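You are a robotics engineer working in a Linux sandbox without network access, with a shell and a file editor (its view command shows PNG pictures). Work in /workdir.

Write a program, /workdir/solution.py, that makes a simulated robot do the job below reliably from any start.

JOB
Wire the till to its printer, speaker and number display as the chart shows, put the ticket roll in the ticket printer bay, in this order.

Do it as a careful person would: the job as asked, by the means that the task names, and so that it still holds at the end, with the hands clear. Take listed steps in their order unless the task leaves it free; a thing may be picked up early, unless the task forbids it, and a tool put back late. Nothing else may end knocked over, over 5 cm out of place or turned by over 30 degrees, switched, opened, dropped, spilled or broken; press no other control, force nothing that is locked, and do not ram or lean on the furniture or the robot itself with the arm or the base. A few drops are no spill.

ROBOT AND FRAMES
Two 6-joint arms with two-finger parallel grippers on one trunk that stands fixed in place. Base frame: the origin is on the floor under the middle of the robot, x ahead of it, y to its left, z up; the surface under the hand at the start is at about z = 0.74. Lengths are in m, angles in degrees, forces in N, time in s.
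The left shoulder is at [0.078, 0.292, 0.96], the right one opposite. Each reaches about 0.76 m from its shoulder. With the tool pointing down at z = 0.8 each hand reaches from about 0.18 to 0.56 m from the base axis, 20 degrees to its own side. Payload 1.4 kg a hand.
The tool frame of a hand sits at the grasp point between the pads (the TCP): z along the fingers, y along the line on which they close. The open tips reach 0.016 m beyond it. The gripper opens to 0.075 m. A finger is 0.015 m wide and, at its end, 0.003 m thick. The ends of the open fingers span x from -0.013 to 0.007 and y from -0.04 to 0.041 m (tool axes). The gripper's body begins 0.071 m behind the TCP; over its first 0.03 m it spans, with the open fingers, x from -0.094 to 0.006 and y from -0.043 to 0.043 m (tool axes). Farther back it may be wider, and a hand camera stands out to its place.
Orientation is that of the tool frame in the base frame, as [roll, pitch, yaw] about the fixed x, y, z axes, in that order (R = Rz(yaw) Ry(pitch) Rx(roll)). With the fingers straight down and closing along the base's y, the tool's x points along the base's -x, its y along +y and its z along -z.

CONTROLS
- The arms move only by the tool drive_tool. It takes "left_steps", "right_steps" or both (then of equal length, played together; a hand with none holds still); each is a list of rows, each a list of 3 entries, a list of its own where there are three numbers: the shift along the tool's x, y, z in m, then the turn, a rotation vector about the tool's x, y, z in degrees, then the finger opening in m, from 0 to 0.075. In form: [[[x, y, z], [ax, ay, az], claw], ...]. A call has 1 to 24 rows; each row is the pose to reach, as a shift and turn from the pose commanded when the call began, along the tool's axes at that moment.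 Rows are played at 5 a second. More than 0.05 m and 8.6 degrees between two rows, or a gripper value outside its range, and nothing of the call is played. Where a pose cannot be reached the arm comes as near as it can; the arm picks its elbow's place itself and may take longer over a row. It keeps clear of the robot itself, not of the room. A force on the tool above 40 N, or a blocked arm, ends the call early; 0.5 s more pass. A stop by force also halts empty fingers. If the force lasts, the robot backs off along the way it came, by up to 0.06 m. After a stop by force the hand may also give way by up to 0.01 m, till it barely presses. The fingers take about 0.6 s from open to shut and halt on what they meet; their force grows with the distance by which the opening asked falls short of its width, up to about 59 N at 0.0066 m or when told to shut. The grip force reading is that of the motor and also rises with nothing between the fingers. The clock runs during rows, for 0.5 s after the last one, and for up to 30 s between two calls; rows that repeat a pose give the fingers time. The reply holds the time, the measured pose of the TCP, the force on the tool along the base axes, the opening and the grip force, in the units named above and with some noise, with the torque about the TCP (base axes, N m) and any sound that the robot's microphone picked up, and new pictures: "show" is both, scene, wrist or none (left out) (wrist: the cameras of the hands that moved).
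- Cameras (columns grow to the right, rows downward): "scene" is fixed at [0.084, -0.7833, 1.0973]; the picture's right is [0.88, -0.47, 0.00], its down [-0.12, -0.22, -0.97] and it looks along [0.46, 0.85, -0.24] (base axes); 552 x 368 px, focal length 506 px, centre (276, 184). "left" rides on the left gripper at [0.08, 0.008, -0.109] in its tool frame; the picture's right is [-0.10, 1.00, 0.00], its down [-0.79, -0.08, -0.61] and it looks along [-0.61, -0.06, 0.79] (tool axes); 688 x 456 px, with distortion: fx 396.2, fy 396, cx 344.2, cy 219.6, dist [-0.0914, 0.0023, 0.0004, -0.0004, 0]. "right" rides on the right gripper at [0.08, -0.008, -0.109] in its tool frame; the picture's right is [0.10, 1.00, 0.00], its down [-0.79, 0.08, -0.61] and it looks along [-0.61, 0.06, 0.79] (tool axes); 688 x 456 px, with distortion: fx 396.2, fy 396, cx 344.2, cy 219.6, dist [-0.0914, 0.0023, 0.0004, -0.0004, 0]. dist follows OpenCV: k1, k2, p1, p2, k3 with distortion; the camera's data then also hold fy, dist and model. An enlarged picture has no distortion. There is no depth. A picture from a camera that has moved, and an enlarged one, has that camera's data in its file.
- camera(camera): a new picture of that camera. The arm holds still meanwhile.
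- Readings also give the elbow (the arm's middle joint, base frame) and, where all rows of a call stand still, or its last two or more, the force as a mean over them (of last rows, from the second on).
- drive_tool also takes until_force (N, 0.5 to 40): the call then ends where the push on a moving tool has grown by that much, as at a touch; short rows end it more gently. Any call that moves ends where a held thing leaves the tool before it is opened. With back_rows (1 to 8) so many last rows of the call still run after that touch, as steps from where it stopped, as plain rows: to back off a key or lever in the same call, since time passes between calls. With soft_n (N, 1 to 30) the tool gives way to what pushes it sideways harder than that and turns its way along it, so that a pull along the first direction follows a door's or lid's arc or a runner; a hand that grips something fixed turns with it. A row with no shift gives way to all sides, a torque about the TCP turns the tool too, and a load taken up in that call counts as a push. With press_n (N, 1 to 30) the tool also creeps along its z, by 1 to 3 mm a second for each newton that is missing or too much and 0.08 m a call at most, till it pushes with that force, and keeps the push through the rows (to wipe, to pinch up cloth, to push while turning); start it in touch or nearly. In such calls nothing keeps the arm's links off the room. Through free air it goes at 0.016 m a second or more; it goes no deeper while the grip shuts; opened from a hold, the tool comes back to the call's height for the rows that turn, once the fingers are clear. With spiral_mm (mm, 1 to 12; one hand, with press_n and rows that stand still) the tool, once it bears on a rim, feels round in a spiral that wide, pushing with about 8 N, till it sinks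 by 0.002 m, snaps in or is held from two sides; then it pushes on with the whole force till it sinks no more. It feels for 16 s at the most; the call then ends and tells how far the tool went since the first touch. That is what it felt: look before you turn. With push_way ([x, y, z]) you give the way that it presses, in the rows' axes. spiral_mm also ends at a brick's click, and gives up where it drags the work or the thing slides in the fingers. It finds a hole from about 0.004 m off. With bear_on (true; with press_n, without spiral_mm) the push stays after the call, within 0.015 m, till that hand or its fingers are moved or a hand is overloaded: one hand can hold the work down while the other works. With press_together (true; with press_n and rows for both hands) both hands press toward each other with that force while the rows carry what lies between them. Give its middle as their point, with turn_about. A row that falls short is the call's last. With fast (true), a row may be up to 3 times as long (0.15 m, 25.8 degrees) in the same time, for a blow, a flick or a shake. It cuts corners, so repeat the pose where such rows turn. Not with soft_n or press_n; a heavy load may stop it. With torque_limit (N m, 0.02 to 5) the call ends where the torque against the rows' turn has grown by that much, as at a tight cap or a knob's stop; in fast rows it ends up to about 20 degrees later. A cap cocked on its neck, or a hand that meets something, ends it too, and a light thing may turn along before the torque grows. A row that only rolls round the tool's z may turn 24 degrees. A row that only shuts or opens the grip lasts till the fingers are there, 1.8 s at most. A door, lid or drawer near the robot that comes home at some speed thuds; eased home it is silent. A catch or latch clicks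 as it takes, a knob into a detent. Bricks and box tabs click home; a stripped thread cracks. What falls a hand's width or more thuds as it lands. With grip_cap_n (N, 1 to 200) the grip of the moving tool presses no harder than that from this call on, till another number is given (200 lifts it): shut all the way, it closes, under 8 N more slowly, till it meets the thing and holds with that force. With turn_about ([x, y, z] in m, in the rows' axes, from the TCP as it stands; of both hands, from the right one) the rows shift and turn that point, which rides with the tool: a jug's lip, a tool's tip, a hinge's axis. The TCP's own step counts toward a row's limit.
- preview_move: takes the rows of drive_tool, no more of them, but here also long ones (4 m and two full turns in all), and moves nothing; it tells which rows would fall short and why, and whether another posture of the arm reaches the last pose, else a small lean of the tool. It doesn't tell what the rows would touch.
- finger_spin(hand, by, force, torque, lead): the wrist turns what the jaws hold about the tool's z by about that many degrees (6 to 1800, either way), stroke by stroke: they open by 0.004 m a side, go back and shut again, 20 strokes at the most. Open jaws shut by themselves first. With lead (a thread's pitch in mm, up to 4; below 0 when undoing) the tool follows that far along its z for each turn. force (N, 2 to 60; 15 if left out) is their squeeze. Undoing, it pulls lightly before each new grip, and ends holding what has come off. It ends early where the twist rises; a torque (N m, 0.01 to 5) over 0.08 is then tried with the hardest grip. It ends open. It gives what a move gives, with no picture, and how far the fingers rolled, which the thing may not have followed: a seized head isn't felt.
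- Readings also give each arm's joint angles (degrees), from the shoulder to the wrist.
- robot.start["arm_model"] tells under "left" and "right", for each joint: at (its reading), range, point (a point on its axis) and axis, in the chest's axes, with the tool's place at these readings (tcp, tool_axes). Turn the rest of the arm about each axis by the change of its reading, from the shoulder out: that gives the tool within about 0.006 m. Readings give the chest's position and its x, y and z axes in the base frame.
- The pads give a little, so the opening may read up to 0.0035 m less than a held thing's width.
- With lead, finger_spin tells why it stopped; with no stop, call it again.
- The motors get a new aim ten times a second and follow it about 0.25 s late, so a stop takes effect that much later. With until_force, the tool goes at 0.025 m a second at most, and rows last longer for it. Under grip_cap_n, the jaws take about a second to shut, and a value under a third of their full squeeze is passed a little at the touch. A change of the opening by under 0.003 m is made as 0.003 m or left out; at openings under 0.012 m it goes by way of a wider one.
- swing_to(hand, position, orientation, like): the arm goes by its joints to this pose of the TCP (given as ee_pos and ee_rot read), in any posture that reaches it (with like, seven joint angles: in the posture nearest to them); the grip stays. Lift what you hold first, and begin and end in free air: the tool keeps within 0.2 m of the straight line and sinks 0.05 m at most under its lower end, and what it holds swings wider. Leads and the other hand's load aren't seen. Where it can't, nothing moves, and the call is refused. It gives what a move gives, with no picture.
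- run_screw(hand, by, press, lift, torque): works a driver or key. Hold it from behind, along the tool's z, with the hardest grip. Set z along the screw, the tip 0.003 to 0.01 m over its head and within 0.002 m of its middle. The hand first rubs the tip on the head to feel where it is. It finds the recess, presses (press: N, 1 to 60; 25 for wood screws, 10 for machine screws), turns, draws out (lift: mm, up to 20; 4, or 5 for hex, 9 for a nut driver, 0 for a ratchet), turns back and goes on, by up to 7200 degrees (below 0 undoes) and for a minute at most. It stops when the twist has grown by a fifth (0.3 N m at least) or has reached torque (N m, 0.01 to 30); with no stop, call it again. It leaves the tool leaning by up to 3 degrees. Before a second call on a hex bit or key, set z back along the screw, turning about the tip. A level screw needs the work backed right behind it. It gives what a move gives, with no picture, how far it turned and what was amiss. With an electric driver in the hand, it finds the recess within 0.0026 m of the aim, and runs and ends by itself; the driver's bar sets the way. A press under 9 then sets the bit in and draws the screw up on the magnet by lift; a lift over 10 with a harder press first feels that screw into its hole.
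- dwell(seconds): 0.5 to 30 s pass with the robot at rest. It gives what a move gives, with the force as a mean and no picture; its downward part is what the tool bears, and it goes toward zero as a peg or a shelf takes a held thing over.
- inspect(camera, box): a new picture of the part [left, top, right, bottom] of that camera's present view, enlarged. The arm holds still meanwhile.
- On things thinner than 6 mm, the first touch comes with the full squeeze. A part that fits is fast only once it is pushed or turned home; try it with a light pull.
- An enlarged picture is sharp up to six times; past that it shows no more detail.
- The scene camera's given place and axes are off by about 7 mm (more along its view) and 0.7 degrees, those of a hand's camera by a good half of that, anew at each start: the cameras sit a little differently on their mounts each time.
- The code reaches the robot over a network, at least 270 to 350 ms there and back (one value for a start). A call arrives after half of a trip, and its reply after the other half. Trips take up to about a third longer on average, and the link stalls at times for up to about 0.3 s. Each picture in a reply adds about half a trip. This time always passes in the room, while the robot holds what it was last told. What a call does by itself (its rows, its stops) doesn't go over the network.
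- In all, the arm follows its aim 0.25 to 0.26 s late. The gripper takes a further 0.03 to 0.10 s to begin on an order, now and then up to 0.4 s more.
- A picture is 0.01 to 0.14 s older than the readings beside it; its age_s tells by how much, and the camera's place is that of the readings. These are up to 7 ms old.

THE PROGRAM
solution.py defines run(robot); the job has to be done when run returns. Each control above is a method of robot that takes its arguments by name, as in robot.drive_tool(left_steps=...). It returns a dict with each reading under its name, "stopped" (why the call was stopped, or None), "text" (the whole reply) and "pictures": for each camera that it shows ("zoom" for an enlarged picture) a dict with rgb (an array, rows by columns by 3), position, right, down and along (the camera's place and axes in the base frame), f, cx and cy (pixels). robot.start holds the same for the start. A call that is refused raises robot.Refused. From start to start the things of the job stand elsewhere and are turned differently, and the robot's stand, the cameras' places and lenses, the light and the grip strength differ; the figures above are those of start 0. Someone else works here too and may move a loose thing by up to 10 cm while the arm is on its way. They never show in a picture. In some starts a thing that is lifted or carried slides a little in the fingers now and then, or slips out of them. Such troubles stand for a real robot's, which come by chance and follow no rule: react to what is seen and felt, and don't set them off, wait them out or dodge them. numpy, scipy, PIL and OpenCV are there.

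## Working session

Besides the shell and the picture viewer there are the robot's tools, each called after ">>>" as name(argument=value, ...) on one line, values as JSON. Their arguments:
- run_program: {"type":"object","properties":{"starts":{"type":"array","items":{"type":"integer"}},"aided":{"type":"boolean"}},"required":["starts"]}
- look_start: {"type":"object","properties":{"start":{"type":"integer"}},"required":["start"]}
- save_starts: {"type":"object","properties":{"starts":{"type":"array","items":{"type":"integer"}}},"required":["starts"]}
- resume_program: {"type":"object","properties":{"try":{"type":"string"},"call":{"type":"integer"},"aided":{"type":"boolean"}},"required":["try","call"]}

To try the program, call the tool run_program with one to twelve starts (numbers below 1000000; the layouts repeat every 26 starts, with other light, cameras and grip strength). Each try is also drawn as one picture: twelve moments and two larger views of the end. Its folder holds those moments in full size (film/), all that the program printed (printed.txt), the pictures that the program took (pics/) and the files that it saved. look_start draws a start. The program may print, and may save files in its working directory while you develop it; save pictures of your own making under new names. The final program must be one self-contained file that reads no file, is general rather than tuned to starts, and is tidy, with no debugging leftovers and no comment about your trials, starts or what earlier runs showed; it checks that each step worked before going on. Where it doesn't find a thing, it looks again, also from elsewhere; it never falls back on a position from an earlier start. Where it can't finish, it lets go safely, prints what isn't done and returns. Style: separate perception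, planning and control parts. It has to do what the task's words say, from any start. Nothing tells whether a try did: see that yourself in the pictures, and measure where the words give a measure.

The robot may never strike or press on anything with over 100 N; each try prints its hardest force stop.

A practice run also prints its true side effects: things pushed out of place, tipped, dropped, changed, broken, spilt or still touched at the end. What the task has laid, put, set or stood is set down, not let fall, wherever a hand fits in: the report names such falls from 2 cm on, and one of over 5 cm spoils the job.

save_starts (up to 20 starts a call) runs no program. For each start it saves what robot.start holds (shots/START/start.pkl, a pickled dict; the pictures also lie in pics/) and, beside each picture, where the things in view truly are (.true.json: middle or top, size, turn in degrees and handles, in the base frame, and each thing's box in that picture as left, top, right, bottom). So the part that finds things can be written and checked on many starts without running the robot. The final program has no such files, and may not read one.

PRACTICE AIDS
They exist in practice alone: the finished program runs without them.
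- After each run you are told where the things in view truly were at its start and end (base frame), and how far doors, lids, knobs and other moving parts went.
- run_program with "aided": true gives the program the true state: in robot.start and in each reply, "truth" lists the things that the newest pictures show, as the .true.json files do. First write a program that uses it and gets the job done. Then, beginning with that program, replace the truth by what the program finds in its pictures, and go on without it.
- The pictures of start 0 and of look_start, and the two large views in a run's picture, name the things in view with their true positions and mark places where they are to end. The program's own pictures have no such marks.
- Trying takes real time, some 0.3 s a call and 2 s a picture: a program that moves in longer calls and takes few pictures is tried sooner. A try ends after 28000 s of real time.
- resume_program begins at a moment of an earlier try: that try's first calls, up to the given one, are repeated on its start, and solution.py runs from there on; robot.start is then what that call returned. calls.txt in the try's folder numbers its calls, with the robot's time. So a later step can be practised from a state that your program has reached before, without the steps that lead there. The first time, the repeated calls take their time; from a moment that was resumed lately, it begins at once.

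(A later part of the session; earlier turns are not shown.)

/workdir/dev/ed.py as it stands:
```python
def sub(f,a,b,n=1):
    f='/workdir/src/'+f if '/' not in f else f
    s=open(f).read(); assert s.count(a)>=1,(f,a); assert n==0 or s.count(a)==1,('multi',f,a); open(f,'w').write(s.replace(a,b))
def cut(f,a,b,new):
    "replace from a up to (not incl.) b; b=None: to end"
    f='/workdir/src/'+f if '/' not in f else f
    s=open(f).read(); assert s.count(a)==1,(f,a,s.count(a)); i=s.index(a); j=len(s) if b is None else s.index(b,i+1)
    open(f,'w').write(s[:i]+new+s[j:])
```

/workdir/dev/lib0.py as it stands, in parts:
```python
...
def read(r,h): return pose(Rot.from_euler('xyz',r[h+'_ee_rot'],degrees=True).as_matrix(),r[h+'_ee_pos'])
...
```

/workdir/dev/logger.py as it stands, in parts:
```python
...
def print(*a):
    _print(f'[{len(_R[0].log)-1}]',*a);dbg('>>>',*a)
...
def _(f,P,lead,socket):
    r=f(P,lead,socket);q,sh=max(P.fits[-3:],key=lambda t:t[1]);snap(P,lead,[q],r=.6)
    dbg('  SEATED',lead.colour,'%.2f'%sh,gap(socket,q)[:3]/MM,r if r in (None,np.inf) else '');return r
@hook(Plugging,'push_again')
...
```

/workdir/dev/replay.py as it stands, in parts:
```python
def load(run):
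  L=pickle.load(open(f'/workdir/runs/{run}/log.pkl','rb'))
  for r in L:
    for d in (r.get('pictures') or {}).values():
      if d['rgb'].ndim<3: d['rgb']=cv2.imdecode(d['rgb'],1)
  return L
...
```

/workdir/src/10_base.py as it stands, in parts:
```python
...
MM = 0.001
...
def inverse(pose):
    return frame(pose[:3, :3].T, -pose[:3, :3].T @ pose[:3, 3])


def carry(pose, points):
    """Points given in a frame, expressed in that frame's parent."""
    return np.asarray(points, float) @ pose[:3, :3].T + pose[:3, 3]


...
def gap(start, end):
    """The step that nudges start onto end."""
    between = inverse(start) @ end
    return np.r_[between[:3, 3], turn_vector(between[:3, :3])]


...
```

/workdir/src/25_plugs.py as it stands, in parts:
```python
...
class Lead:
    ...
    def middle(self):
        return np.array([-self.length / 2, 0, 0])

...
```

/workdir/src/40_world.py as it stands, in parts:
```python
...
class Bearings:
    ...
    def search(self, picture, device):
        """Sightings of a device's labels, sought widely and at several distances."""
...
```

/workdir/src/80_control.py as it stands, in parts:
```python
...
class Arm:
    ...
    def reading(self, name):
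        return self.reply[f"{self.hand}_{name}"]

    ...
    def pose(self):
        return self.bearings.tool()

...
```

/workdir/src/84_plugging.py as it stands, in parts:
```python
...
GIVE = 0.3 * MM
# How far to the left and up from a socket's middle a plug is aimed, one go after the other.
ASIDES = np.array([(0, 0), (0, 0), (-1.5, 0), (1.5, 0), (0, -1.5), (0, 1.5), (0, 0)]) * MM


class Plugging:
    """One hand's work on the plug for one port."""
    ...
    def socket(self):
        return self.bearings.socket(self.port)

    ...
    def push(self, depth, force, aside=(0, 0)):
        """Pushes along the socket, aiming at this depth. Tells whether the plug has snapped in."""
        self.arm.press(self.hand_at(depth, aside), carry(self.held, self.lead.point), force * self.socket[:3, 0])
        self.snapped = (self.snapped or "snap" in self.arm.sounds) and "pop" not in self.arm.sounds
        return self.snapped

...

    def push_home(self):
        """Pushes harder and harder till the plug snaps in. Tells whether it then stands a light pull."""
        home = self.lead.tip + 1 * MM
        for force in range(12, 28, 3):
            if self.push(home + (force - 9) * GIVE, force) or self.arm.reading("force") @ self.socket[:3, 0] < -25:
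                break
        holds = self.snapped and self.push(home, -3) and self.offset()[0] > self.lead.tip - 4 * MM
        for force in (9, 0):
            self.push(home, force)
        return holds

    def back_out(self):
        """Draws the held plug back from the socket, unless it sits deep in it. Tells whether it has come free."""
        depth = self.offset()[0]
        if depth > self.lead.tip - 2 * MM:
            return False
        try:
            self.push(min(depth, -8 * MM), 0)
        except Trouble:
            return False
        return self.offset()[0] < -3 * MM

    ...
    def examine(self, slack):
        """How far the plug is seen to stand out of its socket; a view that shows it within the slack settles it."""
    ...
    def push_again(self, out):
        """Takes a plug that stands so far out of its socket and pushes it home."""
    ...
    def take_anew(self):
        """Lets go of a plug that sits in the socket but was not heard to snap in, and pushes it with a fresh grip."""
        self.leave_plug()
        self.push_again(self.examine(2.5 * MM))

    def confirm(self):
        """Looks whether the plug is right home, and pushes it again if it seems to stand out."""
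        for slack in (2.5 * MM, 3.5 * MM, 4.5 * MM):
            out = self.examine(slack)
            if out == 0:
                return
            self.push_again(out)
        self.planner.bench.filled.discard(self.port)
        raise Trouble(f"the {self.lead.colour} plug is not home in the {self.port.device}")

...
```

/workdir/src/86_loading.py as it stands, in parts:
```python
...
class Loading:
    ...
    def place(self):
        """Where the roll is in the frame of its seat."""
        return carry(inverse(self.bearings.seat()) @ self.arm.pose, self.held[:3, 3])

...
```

```bash
cd /workdir; grep SEATED runs/033_start84/debug.txt; grep SEATED runs/033_start51/debug.txt; grep -l pop runs/*/debug.txt; grep -h "heard" runs/0[23]*/debug.txt | sed 's/.*\[\(.heard[^]]*\)\].*/\1/' | sort | uniq -c; cat > dev/t_pull.py <<'E'
import re,glob,sys,numpy as np,pickle,collections
np.set_printoptions(suppress=True,precision=1,linewidth=200)
TIP={'blue':13,'green':14,'red':10}
rows=[]
for pat in sys.argv[1:]:
 for f in sorted(glob.glob(f'/workdir/runs/{pat}*/debug.txt')):
  L=pickle.load(open(f.replace('debug.txt','log.pkl'),'rb'))
  lines=open(f).read().split('\n')
  def plug(i,col,hand):
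    T=[t for t in L[i].get('truth') or [] if t['name']==col+' plug']
    if not T: return None
    p=next(L[j][hand+'_ee_pos'] for j in range(i,0,-1) if hand+'_ee_pos' in L[j])
    return min(T,key=lambda t:np.linalg.norm(np.subtract(t['centre'],p)))
  for i,l in enumerate(lines):
    m=re.search(r'\] PICK (\w+) the (\w+) lead into the (\w+)',l)
    if m: hand,col,dev=m.groups()
    m=re.search(r'^\[(\d+)\]  PUSH \d+ -3N.*-> \[(.*?)\] f \[(.*?)\]',l)
    if m:
        n=int(m[1]);P=[plug(n+k,col,hand) for k in range(-2,5)]
        p=re.search(r'PUSH \d+ (\d+)N.*-> \[(.*?)\] f \[(.*?)\]',lines[i-1])
        if any(q is None for q in P) or not p: continue
        x=np.array([q['centre'][0] for q in P])*1000
        rows.append((f.split('/')[-2],n,col,dev,x-x[1],np.array(m[3].split(),float),float(m[2].split()[0])-TIP[col],int(p[1]),float(p[2].split()[0])-TIP[col]))
G=collections.defaultdict(list)
for r in rows: G[r[2],r[3]].append(np.r_[r[4],r[5],r[6:]])
for k in sorted(G): A=np.array(G[k]);print(k,len(A),A.mean(0),A[:,7].std().round(1), sorted(collections.Counter(A[:,2].round().astype(int).tolist()).items()), sorted(collections.Counter(A[:,6].round().astype(int).tolist()).items()))
for r in rows:
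    if r[4][6]<-1.5 or r[4][2]<-1.5: print(*r)
E
python dev/t_pull.py 028 029 030 031; python dev/t_pull.py 032 033
```

```text
[99]   SEATED blue 0.97 [0.6 0.2 0.1] 
[102]   SEATED blue 1.00 [-2.4 -0.   1.8] 
[200]   SEATED green 1.00 [ 1.2  0.  -1.1] 
[203]   SEATED green 1.00 [-0.7 -0.  -2.3] 
[297]   SEATED red 1.00 [ 3.2  0.1 -2.8] 
[300]   SEATED red 0.99 [ 1.6  0.2 -1.6] 
[336]   SEATED blue 0.99 [ 1.   0.3 -0.1] 
[339]   SEATED blue 1.00 [-2.7  0.1  2. ] 
[342]   SEATED blue 1.00 [-2.6 -0.   1.9] 
[345]   SEATED blue 0.99 [-1.9 -0.   1.4] 
[350]   SEATED green 1.00 [ 1.5  0.3 -1.3] 
[353]   SEATED green 1.00 [-0.8  0.1 -2.2] 
[356]   SEATED red 1.00 [ 3.1  0.  -2.6] 
[359]   SEATED red 0.98 [ 0.7 -0.  -0.9] 
[106]   SEATED blue 0.97 [0.3 0.3 0.1] 
[109]   SEATED blue 0.99 [-1.1  0.3  0.8] 
[258]   SEATED green 0.98 [ 2.4 -0.  -2.4] 
[264]   SEATED green 0.99 [ 3.9  0.1 -3.4] 
[360]   SEATED red 1.00 [ 2.5 -0.1 -2.5] 
[366]   SEATED red 1.00 [-0.3  0.1 -0.9] 
[399]   SEATED blue 0.93 [0.1 0.2 0.3] 
[402]   SEATED blue 1.00 [-1.2  0.3  0.8] 
[405]   SEATED green 0.97 [ 2.2 -0.1 -2.2] 
[410]   SEATED green 1.00 [ 4.   0.1 -3.4] 
[415]   SEATED red 0.98 [ 2.1 -0.1 -2.3] 
[420]   SEATED red 1.00 [ 0.5  0.1 -1.5] 
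runs/022_start8/debug.txt
runs/025_start13/debug.txt
      4 'heard: pop'
    604 'heard: snap'
('blue', 'printer') 47 [-4.3  0.  -0.1  0.1  0.   0.   0.   4.5 -0.8 -0.8  0.8 13.1  5.2] 2.6 [(-1, 10), (0, 34), (1, 3)] [(-1, 9), (0, 29), (1, 9)]
('blue', 'till') 47 [-4.1  0.   0.   0.1  0.   0.   0.   3.8 -0.6 -0.1  1.2 14.5  6.4] 2.0 [(-1, 2), (0, 41), (1, 4)] [(-1, 4), (0, 38), (1, 5)]
('green', 'speaker') 46 [-3.6  0.  -0.   0.   0.   0.   0.   5.6 -0.  -2.1  1.5 15.5  6.8] 2.7 [(-1, 3), (0, 41), (1, 2)] [(-1, 4), (0, 36), (1, 6)]
('green', 'till') 46 [-3.6  0.  -0.2 -0.2 -0.2 -0.2 -0.2  5.8  0.9 -2.6  2.3 17.3  8.4] 2.5 [(-2, 1), (-1, 9), (0, 35), (1, 1)] [(-2, 2), (-1, 9), (0, 33), (1, 2)]
('red', 'display') 46 [-3.2  0.   0.   0.1  0.1  0.1  0.1  4.1 -0.6 -0.5  0.7 13.2  4.9] 2.8 [(-1, 3), (0, 40), (1, 3)] [(-1, 3), (0, 34), (1, 9)]
('red', 'till') 46 [-3.6  0.  -0.1  0.   0.   0.   0.   4.3  0.4 -0.9  1.6 15.4  7.1] 2.7 [(-1, 3), (0, 43)] [(-1, 3), (0, 40), (1, 3)]
030_start70 187 green till [-4.  0. -2. -2. -2. -2. -2.] [ 7.8  0.2 -5.2] 1.6999999999999993 18 9.600000000000001
030_start73 193 green till [-5.  0.  0.  0. -2. -2. -2.] [ 6.1  0.4 -1.3] 2.3999999999999986 15 7.399999999999999
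('blue', 'printer') 24 [-5.2  0.  -0.5 -0.3 -0.5 -0.5 -0.5  5.  -0.5 -1.5  0.9 12.5  5.5] 2.6 [(-2, 1), (-1, 10), (0, 13)] [(-2, 1), (-1, 11), (0, 12)]
('blue', 'till') 24 [-4.7  0.  -0.1 -0.1 -0.  -0.  -0.   4.2  0.6 -1.1  1.2 13.8  6.6] 2.7 [(-1, 3), (0, 20), (1, 1)] [(-1, 2), (0, 21), (1, 1)]
('green', 'speaker') 24 [-4.7  0.  -0.2 -0.2 -0.3 -0.3 -0.3  6.   0.  -2.9  1.2 13.8  6.3] 3.1 [(-4, 1), (-1, 3), (0, 19), (1, 1)] [(-4, 1), (-1, 4), (0, 18), (1, 1)]
('green', 'till') 23 [-4.   0.  -0.2 -0.2 -0.3 -0.3 -0.3  6.   0.5 -3.   2.2 15.   7.9] 2.6 [(-1, 5), (0, 18)] [(-2, 1), (-1, 4), (0, 18)]
('red', 'display') 23 [-3.6  0.  -0.2 -0.1 -0.  -0.  -0.   5.  -0.7 -1.2  0.5 12.4  5. ] 2.8 [(-2, 2), (-1, 1), (0, 20)] [(-2, 1), (-1, 1), (0, 19), (1, 2)]
('red', 'till') 23 [-4.   0.  -0.1 -0.1 -0.2 -0.2 -0.2  5.1  0.3 -1.8  1.7 14.5  7.2] 2.1 [(-1, 2), (0, 21)] [(-1, 4), (0, 19)]
032_start92 87 blue printer [-5.  0. -2. -2. -2. -2. -2.] [ 9.4  0.  -6.1] -0.5 15 6.600000000000001
033_start51 350 red display [-1.  0. -2. -2. -2. -2. -2.] [ 8.6  1.3 -5.4] 0.0 12 5.699999999999999
033_start62 243 green till [-6.  0. -1. -1. -2. -2. -2.] [ 9.8  0.9 -7.9] 0.9000000000000004 12 6.399999999999999
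033_start84 192 green speaker [-3.  0. -4. -4. -4. -4. -4.] [ 9.9  0.9 -7.1] -1.5999999999999996 18 7.800000000000001
033_start84 289 red display [-4.  0. -2. -1. -1. -1. -1.] [ 9.3 -0.9 -5.9] -0.3000000000000007 15 6.600000000000001
```

```bash
cd /workdir; sed -n 120,259p src/50_outlines.py; cat dev/t_seat.py
```

```text
        return points[free], normals[free]

    def edges(pixels, ways, reach):
        offsets, clear, inner, outer = seek_edges(picture, image, pixels, ways, reach, 3)
        level = np.clip(0.15 * np.percentile(inner, 85), 3, 7)
        coloured = inner > (level if fingers is None else -25)
        return offsets, clear & coloured & (inner - outer > level) & (outer < 0.6 * np.maximum(inner, 0))

    reaches = np.geomspace(reach, 0.7 * MM, 5)
    return fit_outline(picture, outline, edges, pose, spread, reaches, guess)


# How far a plug may be from the pose in which it is sought: three shifts and three turns.
LYING_SPREAD = np.array([0.02, 0.02, 1.5 * MM, 2 * DEG, 2 * DEG, 30 * DEG])
NEAR_SPREAD = np.array([0.4 * MM, 8 * MM, 4 * MM, 2 * DEG, 2 * DEG, 8 * DEG])
HELD_SPREAD = np.array([4 * MM, 2 * MM, 3 * MM, 1.5 * DEG, 6 * DEG, 1.5 * DEG])
SEATED_SPREAD = np.array([8 * MM, 2 * MM, 1 * MM, 2 * DEG, 3 * DEG, 3 * DEG])


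def levelled(pose):
    return level_frame(*pose[:2, 3], heading_of(pose), pose[2, 3])


def lead_mask(picture, lead):
    mask = cv2.GaussianBlur(tinted(picture, lead.colour), (0, 0), 0.8) > 0.2
    return cv2.morphologyEx(mask.astype(np.uint8), cv2.MORPH_CLOSE, np.ones((3, 3), np.uint8))


def lead_points(picture, lead):
    """Points on the table, some millimetres apart, that show the lead's colour."""
    rows, columns = np.nonzero(lead_mask(picture, lead))
    return np.unique(np.round(picture.on_level(np.c_[columns, rows], CABLE_Z) / (3 * MM)), axis=0) * 3 * MM


def lead_course(points, end):
    """Follows a cable's points from its end. Gives (distance, level frame with x towards the end) pairs."""
    points = np.vstack([end, points[np.linalg.norm(points - end, axis=1) < 0.2]])
    links = cdist(points, points)
    along = dijkstra(np.where(links < 0.025, links, 0), indices=0)
    distances = np.arange(0.03, 0.19, 0.01)
    parts = [points[np.abs(along - distance) < 0.005] for distance in distances]
    places = [part.mean(axis=0) if len(part) and part.std(axis=0).max() < 5 * MM else None for part in parts]
    return [(distance, level_frame(*place[:2], np.arctan2(*(before - after)[1::-1]), CABLE_Z))
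            for distance, before, place, after in zip(distances[1:], places, places[1:], places[2:])
            if all(each is not None for each in (before, place, after))]


def plug_lumps(picture, mask, level):
    """The middles of the patches of a mask that, at this height, are too thick to be cable."""
    inside = cv2.distanceTransform(mask, cv2.DIST_L2, 5)
    rows, columns = np.nonzero(inside > 2)
    depth = (picture.on_level(np.c_[columns, rows], level) - picture.pose[:3, 3]) @ picture.pose[:3, 2]
    thick = np.zeros(mask.shape, bool)
    thick[rows, columns] = (inside[rows, columns] * depth / picture.focal[0] > 4.6 * MM) & (depth < 0.7)
    labels, count = ndimage.label(thick)
    return [picture.on_level((column, row), level)
            for row, column in ndimage.center_of_mass(thick, labels, np.arange(1, count + 1))]


def lying_plug(picture, lead, mask, middle):
    """The pose of a plug that lies flat and in full view about this middle, or None."""
    soft = cv2.GaussianBlur(mask.astype(np.float32), (0, 0), 1.0)
    neck = np.outer(np.linspace(0.2, 1.2, 6) * -lead.boot - lead.length, (1, 0, 0))

    def cover(pose, points):
        return picture.sample(soft, picture.pixels(carry(pose, points[None]))).mean()

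    def contrast(pose):
        points, normals = plug_outline(lead, carry(inverse(pose), picture.pose[:3, 3]))
        return cover(pose, points - 1.5 * MM * normals) - cover(pose, points + 1.5 * MM * normals)

    poses = [frame(turn(UP * heading), middle) @ frame(None, -lead.middle) for heading in np.arange(0, 360, 12) * DEG]
    scores = [contrast(pose) for pose in poses]
    peaks = [i for i in np.argsort(scores)[::-1] if scores[i] >= max(0.25, *np.roll(scores, 1 - i)[:3])]
    fits = [fit_plug(picture, lead, poses[i], LYING_SPREAD, 4 * MM) for i in peaks[:3]]
    fits = [(pose, share) for pose, share in fits
            if share > 0.65 and abs(pose[2, 3] - middle[2] - 2 * MM) < 9 * MM and cover(pose, neck) > 0.6]
    return levelled(max(fits, key=lambda fit: fit[1])[0]) if fits else None


@dataclass(eq=False)
class LooseEnd:
    """An end of a lead: its plug's middle, the plug's pose if that is plain to see, and the cable behind it."""
    middle: np.ndarray
    plug: np.ndarray = None
    course: list = ()

    @property
    def heading(self):
        return heading_of(self.course[0][1] if self.plug is None else self.plug)


def loose_ends(picture, lead, bearings, filled):
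    """The ends of a lead that lie about, and not in one of the filled ports."""
    eye, mask, points, ends = picture.pose[:3, 3], lead_mask(picture, lead), lead_points(picture, lead), []
    plugged = [carry(bearings.socket(port), lead.middle) for port in filled if port.lead == lead]
    for middle in plug_lumps(picture, mask, TABLE_Z + lead.height / 2):
        near_plugged = any(np.linalg.norm(np.cross(unit(middle - eye), plug - eye)) < 0.025 for plug in plugged)
        if not near_plugged and not bearings.hides(eye, middle):
            ends.append(LooseEnd(middle, lying_plug(picture, lead, mask, middle), lead_course(points, middle)))
    return [end for end in ends if end.plug is not None or len(end.course) >= 3]


def plug_near(picture, lead, pose):
    """The pose of a lying plug if it is seen close to this one, else None."""
    def fit(aside):
        plug, share = fit_plug(picture, lead, pose, NEAR_SPREAD, 4 * MM, nudged(pose, (0, *aside, 0, 0, 0)))
        return plug, share if plug[2, 3] > TABLE_Z + 1 * MM else 0.0

    plug, share = fit((0, 0))
    if share < 0.7:
        asides = itertools.product(np.array([-12, -6, 0, 6, 12]) * MM, np.array([-4, 0, 4]) * MM)
        plug, share = max(map(fit, asides), key=lambda entry: entry[1])
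    return levelled(plug) if share > 0.6 else None


def stands_out(picture, lead, socket):
    """How far a plug stands out of a socket: infinitely if none is there, None if the picture does not tell."""
    def fit(out):
        return fit_plug(picture, lead, socket, SEATED_SPREAD, 4 * MM, nudged(socket, (-out, 0, 0, 0, 0, 0)))

    plug, share = max(map(fit, (0, 6 * MM, 12 * MM)), key=lambda entry: entry[1])
    if share > 0.65:
        return -gap(socket, plug)[0]
    body = carry(socket, np.mgrid[-26:-11:2, -6:7:2, 0:1].T.reshape(1, -1, 3) * MM)
    return np.inf if (picture.sample(tinted(picture, lead.colour), picture.pixels(body)) > 0.15).mean() < 0.2 else None


def held_plug(picture, lead, tool, held, opening):
    """The pose of a plug in the fingers, in the tool frame, sought round the last known one; or None."""
    def fit(step):
        pose, share = fit_plug(picture, lead, last, HELD_SPREAD, 2.5 * MM, nudged(last, step), (tool, opening))
        return share - 0.04 * np.linalg.norm(gap(last, pose) / HELD_SPREAD), pose

    last = tool @ held
    score, pose = fit(np.zeros(6))
    if score < 0.75:
        slips = itertools.product((-5 * MM, 0, 5 * MM), (-3 * MM, 0, 3 * MM), (-12 * DEG, 0, 12 * DEG))
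        score, pose = max((fit((x, 0, z, 0, pitch, 0)) for x, z, pitch in slips), key=lambda entry: entry[0])
    return inverse(tool) @ pose if score > 0.55 else None
exec(open('/workdir/dev/src.py').read())
import re
SP=np.array([6*MM,4*MM,3*MM,2*DEG,3*DEG,3*DEG])
for run in sys.argv[1:]:
    done=[(int(m[1]),Port(m[3],[l for l in LEADS if l.colour==m[2]][0])) for m in re.finditer(r'\[(\d+)\] Plugged the (\w+) lead into the (\w+)',open(f'runs/{run}/printed.txt').read())]
    for i,r,c,h,P,B,seen in replay(run):
        if c=='zoom' or r[h+'_width']<0.07: continue
        b=B[h];dd=b.doubts(P)
        for k,port in done:
            if k>i: continue
            home=b.socket(port);mid=carry(home,port.lead.middle);eye=P.pose[:3,3]
            if not P.holds(P.pixels(mid),20) or dd[port.device]>8*MM: continue
            tt=inverse(b.tool())
            l=carry(tt,mid)-carry(tt,eye)
            ang=np.degrees(np.arctan2(-l[0],l[2]))
            if ang>31: continue
            pose,sh=fit_plug(P,port.lead,home,SP,4*MM)
            el=np.degrees(np.arccos(abs(unit(mid-eye)@home[:3,0])))
            print(run,i,h[0],port.lead.colour,port.device,'d %.2f off-axis %.0f doubt %.1f share %.2f'%(np.linalg.norm(mid-eye),el,dd[port.device]/MM,sh),gap(home,pose)[:3]/MM)
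```

```bash
cd /workdir; cat > dev/t_out.py <<'E'
import re,glob,sys,numpy as np,pickle,collections
from scipy.spatial.transform import Rotation
np.set_printoptions(suppress=True,precision=1,linewidth=200)
G=collections.defaultdict(list);rows=[]
for pat in sys.argv[1:]:
 for f in sorted(glob.glob(f'/workdir/runs/{pat}*/debug.txt')):
  L=pickle.load(open(f.replace('debug.txt','log.pkl'),'rb'))
  bay=[t for r in L for t in r.get('truth') or [] if t['name']=='ticket printer bay']
  if not bay: continue
  b=np.array(bay[0].get('centre') or bay[0]['top'])
  prev=''
  for l in open(f):
    m=re.search(r'^\[(\d+)\]   SEATED (\w+) ([\d.]+) \[(.*?)\]',l)
    if m and float(m[3])>.65:
        n=int(m[1]);v=np.array(m[4].split(),float);P=list(L[n]['pictures'].values())[0]
        T=[t for t in L[n]['truth'] if t['name']==m[2]+' plug']
        if not T: continue
        eye=np.array(P['position']);aim=np.array(P['along'])*.95-np.array(P['down'])*.33
        t=max(T,key=lambda t:(np.array(t['centre'])-eye)@aim/np.linalg.norm(np.array(t['centre'])-eye))
        a=np.radians(t['yaw']+90);x=np.array([np.cos(a),np.sin(a),0]);x*=np.sign(x[0]);R=np.array([x,[-x[1],x[0],0],[0,0,1]])
        ray=R@(np.array(t['centre'])-eye);ray/=np.linalg.norm(ray)
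        d=v[0]-ray[0]*(ray[1:]@v[1:])/(ray[1:]@ray[1:])
        fixed=abs(t['centre'][1]-b[1]-dict(blue=0,green=-.49,red=-.625)[m[2]])<.01
        tr=round((t['centre'][0]-b[0])*1000)-dict(blue=-60.5,green=-60.3,red=-62.2)[m[2]] if fixed else np.nan
        G[m[2],fixed].append((v[0],d,np.degrees(np.arcsin(-ray[2])),prev.count(':')))
        rows.append((d,f.split('/')[-2],n,m[2],tr,v,prev.strip()[:60]))
    prev=l
for k in sorted(G): A=np.array(G[k]);print(k,len(A),A.mean(0),A.std(0),A.min(0),A.max(0))
for r in sorted(rows,key=lambda r:r[0])[:25]: print('%.1f'%r[0],*r[1:])
print([('%.1f'%r[0],r[4]) for r in rows if r[4]<-1.2])
E
python dev/t_out.py 028 029 030 031 032 033
```

```text
('blue', np.False_) 141 [ 0.4  0.7 45.8  1.4] [0.5 0.3 1.8 0.5] [-2.4 -0.7 33.5  1. ] [ 1.5  1.1 48.9  2. ]
('blue', np.True_) 146 [-0.4 -0.3 46.3  1.5] [1.  0.3 0.9 0.5] [-2.9 -1.3 44.   1. ] [ 1.8  0.2 48.3  2. ]
('green', np.False_) 138 [ 1.1 -0.  45.5  1.6] [1.2 0.9 2.4 0.6] [-1.6 -2.5 32.8  0. ] [ 7.7  6.5 48.4  2. ]
('green', np.True_) 141 [ 1.3 -0.5 45.8  1.7] [1.  0.9 1.8 0.7] [-3.  -4.4 31.2  1. ] [ 4.2  0.7 49.6  3. ]
('red', np.False_) 138 [ 1.9  0.1 46.2  1. ] [0.7 0.4 1.2 0. ] [ 0.4 -1.4 43.8  1. ] [ 3.6  0.8 49.8  1. ]
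('red', np.True_) 138 [ 1.2  0.3 46.3  1.1] [0.4 0.3 1.3 0.3] [-0.3 -1.2 43.8  1. ] [ 2.1  0.7 50.3  2. ]
-4.4 028_start50 202 green 0.29999999999999716 [-3.  -3.4 -1.5] [202]   pic r {'display': 9} 1.1s
-4.2 028_start50 196 green 0.29999999999999716 [-2.9 -2.6 -1.4] [196]   pic r {'display': 9} 1.3s
-3.9 028_start50 199 green 0.29999999999999716 [-2.8 -3.  -1.2] [199]   pic r {'display': 9} 1.0s
-2.8 033_start84 353 green -3.700000000000003 [-0.8  0.1 -2.2] [353]   pic r {'till': 11, 'speaker': 19, 'display': 8} 0.4s
-2.8 033_start84 203 green -3.700000000000003 [-0.7 -0.  -2.3] [203]   pic r {'till': 12, 'speaker': 19, 'display': 9} 0.5s
-2.5 033_start62 396 green nan [-1.4  0.2 -1.1] [396]   pic r {'till': 26, 'speaker': 14} 0.4s
-2.3 033_start62 251 green nan [-1.4  0.1 -1. ] [251]   pic r {'till': 29, 'speaker': 14} 0.4s
-2.1 033_start88 431 green -1.7000000000000028 [-0.8  0.2 -1.3] [431]   pic r {'display': 8} 0.2s
-1.8 029_start62 406 green -1.7000000000000028 [ 0.5 -0.  -2.4] [406]   pic r {'display': 8} 0.2s
-1.8 028_start40 203 green -1.7000000000000028 [-0.7  0.3 -1.3] [203]   pic r {'speaker': 19, 'display': 9} 0.3s
-1.8 031_start81 371 green nan [-1.1  0.  -0.7] [371]   pic r {'till': 27, 'speaker': 18} 0.4s
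-1.8 030_start70 353 green nan [-1.2 -0.  -0.6] [353]   pic r {'till': 26} 0.3s
-1.7 029_start62 254 green -1.7000000000000028 [ 0.1  0.2 -1.9] [254]   pic r {'display': 9} 0.2s
-1.7 029_start55 353 green nan [-1.1  0.2 -0.6] [353]   pic r {'till': 26, 'speaker': 17} 0.5s
-1.7 031_start81 374 green -0.7000000000000028 [-0.6  0.6 -1. ] [374]   pic r {'speaker': 19, 'display': 8} 0.4s
-1.6 033_start88 288 green -1.7000000000000028 [-0.3  0.2 -1.4] [288]   pic r {'display': 9} 0.2s
-1.6 033_start81 384 green nan [-1.   0.  -0.6] [384]   pic r {'till': 27, 'speaker': 18} 0.5s
-1.6 030_start73 339 green nan [-1.6 -0.1  0. ] [339]   pic r {'till': 26, 'speaker': 19} 0.5s
-1.6 030_start70 195 green nan [-0.9  0.1 -0.7] [195]   pic r {'till': 29, 'speaker': 19} 0.4s
-1.5 033_start65 390 green -0.7000000000000028 [ 0.3  0.2 -1.8] [390]   pic r {'display': 8} 0.3s
-1.5 028_start40 338 green -1.7000000000000028 [ 0.   0.  -1.8] [338]   pic r {'speaker': 19, 'display': 8} 0.3s
-1.5 031_start81 230 green nan [-0.7 -0.  -0.8] [230]   pic r {'till': 30, 'speaker': 18} 0.4s
-1.4 028_start51 451 red nan [ 0.6  0.  -2.3] [451]   pic l {'till': 27} 0.3s
-1.4 030_start73 201 green nan [-0.6  0.1 -0.8] [201]   pic r {'till': 28, 'speaker': 19} 0.5s
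-1.4 033_start65 244 green -0.7000000000000028 [ 1.   0.2 -2.4] [244]   pic r {'display': 9} 0.3s
[('-1.8', -1.7000000000000028), ('-1.5', -1.7000000000000028), ('-1.7', -1.7000000000000028), ('-1.8', -1.7000000000000028), ('-0.5', -1.7999999999999972), ('-0.9', -1.7999999999999972), ('-1.0', -1.5), ('-1.1', -1.5), ('-1.0', -1.5), ('-1.3', -1.5), ('-1.3', -1.5), ('-1.2', -1.7999999999999972), ('-0.9', -1.7999999999999972), ('-2.8', -3.700000000000003), ('-2.8', -3.700000000000003), ('-1.6', -1.7000000000000028), ('-2.1', -1.7000000000000028)]
```

```bash
cd /workdir; cat > /tmp/e3.py <<'E'
exec(open('/workdir/dev/ed.py').read())
f='84_plugging.py'
cut(f,'''    def push_home(self):''','''    def back_out(self):''','''    def push_home(self):
        """Pushes harder and harder till the plug snaps in, then eases off without pulling. Tells whether it has."""
        home = self.lead.tip + 1 * MM
        for force in range(12, 28, 3):
            if self.push(home + (force - 9) * GIVE, force) or self.arm.reading("force") @ self.socket[:3, 0] < -25:
                break
        return self.push(home + 1 * MM, 4)

''')
sub(f,"if depth > self.lead.tip - 2 * MM:","if depth > self.lead.tip:")
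sub(f,"self.push_again(self.examine(2.5 * MM))","self.push_again(self.examine(SLACKS[0]))")
sub(f,"for slack in (2.5 * MM, 3.5 * MM, 4.5 * MM):","for slack in SLACKS:")
sub(f,'''(0, 1.5), (0, 0)]) * MM
''','''(0, 1.5), (0, 0)]) * MM
# How far a plug may seem to stand out of its socket: at first, and after it has been pushed once and twice more.
SLACKS = np.array([1.8, 3.0, 4.5]) * MM
''')
f='50_outlines.py'
sub(f,'''    """How far a plug stands out of a socket: infinitely if none is there, None if the picture does not tell."""
''','''    """How far a plug stands out of a socket: infinitely if none is there, None if the picture does not tell.

    A picture tells little of a plug's distance, so it is taken to be where the line of sight meets the socket's axis.
    """
''')
sub(f,'''        return -gap(socket, plug)[0]
''','''        place = carry(inverse(socket) @ plug, lead.middle)
        sight = place - carry(inverse(socket), picture.pose[:3, 3])
        return lead.middle[0] - place[0] + sight[0] * (sight[1:] @ place[1:]) / (sight[1:] @ sight[1:])
''')
sub('/workdir/dev/logger.py',"r if r in (None,np.inf) else '')","r if r in (None,np.inf) else 'out %.1f'%(r/MM))")
E
python /tmp/e3.py; dev/build.sh; python dev/lint.py; dev/build.sh dev/logger.py; cat dev/x10.py
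```

```text
2306 solution.py
longish match_area 33
longish find_row 33
undefined set()
2456 solution.py
# half-inserted plug scenarios
_n=[0]
@hook(Plugging,'push_home')
def _(f,s):
    _n[0]+=1
    if _n[0] in (1,3,5):
        mode=_n[0]
        if mode==3: s.push(7*MM,2)
        if mode==5: s.push(s.lead.tip,7)
        s.push(s.offset()[0]-2*MM,0)
        if not s.snapped:
            dbg('SCENARIO',mode,s.offset()/MM)
            s.arm.set_fingers(s.lead.width+0.014);s.arm.follow([shifted(s.arm.pose,0.012*UP)]);s.arm.set_fingers(0.0) if False else None
            s.arm.reply['%s_width'%s.arm.hand]=0.0
            raise Trouble('scenario')
    return f(s)
def run(robot):
    robot=Logged(robot)
    try:
        job=Job(robot);job.find_roll()
        print(job.wire(LEADS[0]));print(job.wire(LEADS[1]))
    except Exception: dbg(traceback.format_exc());raise
    finally: robot.save()
```

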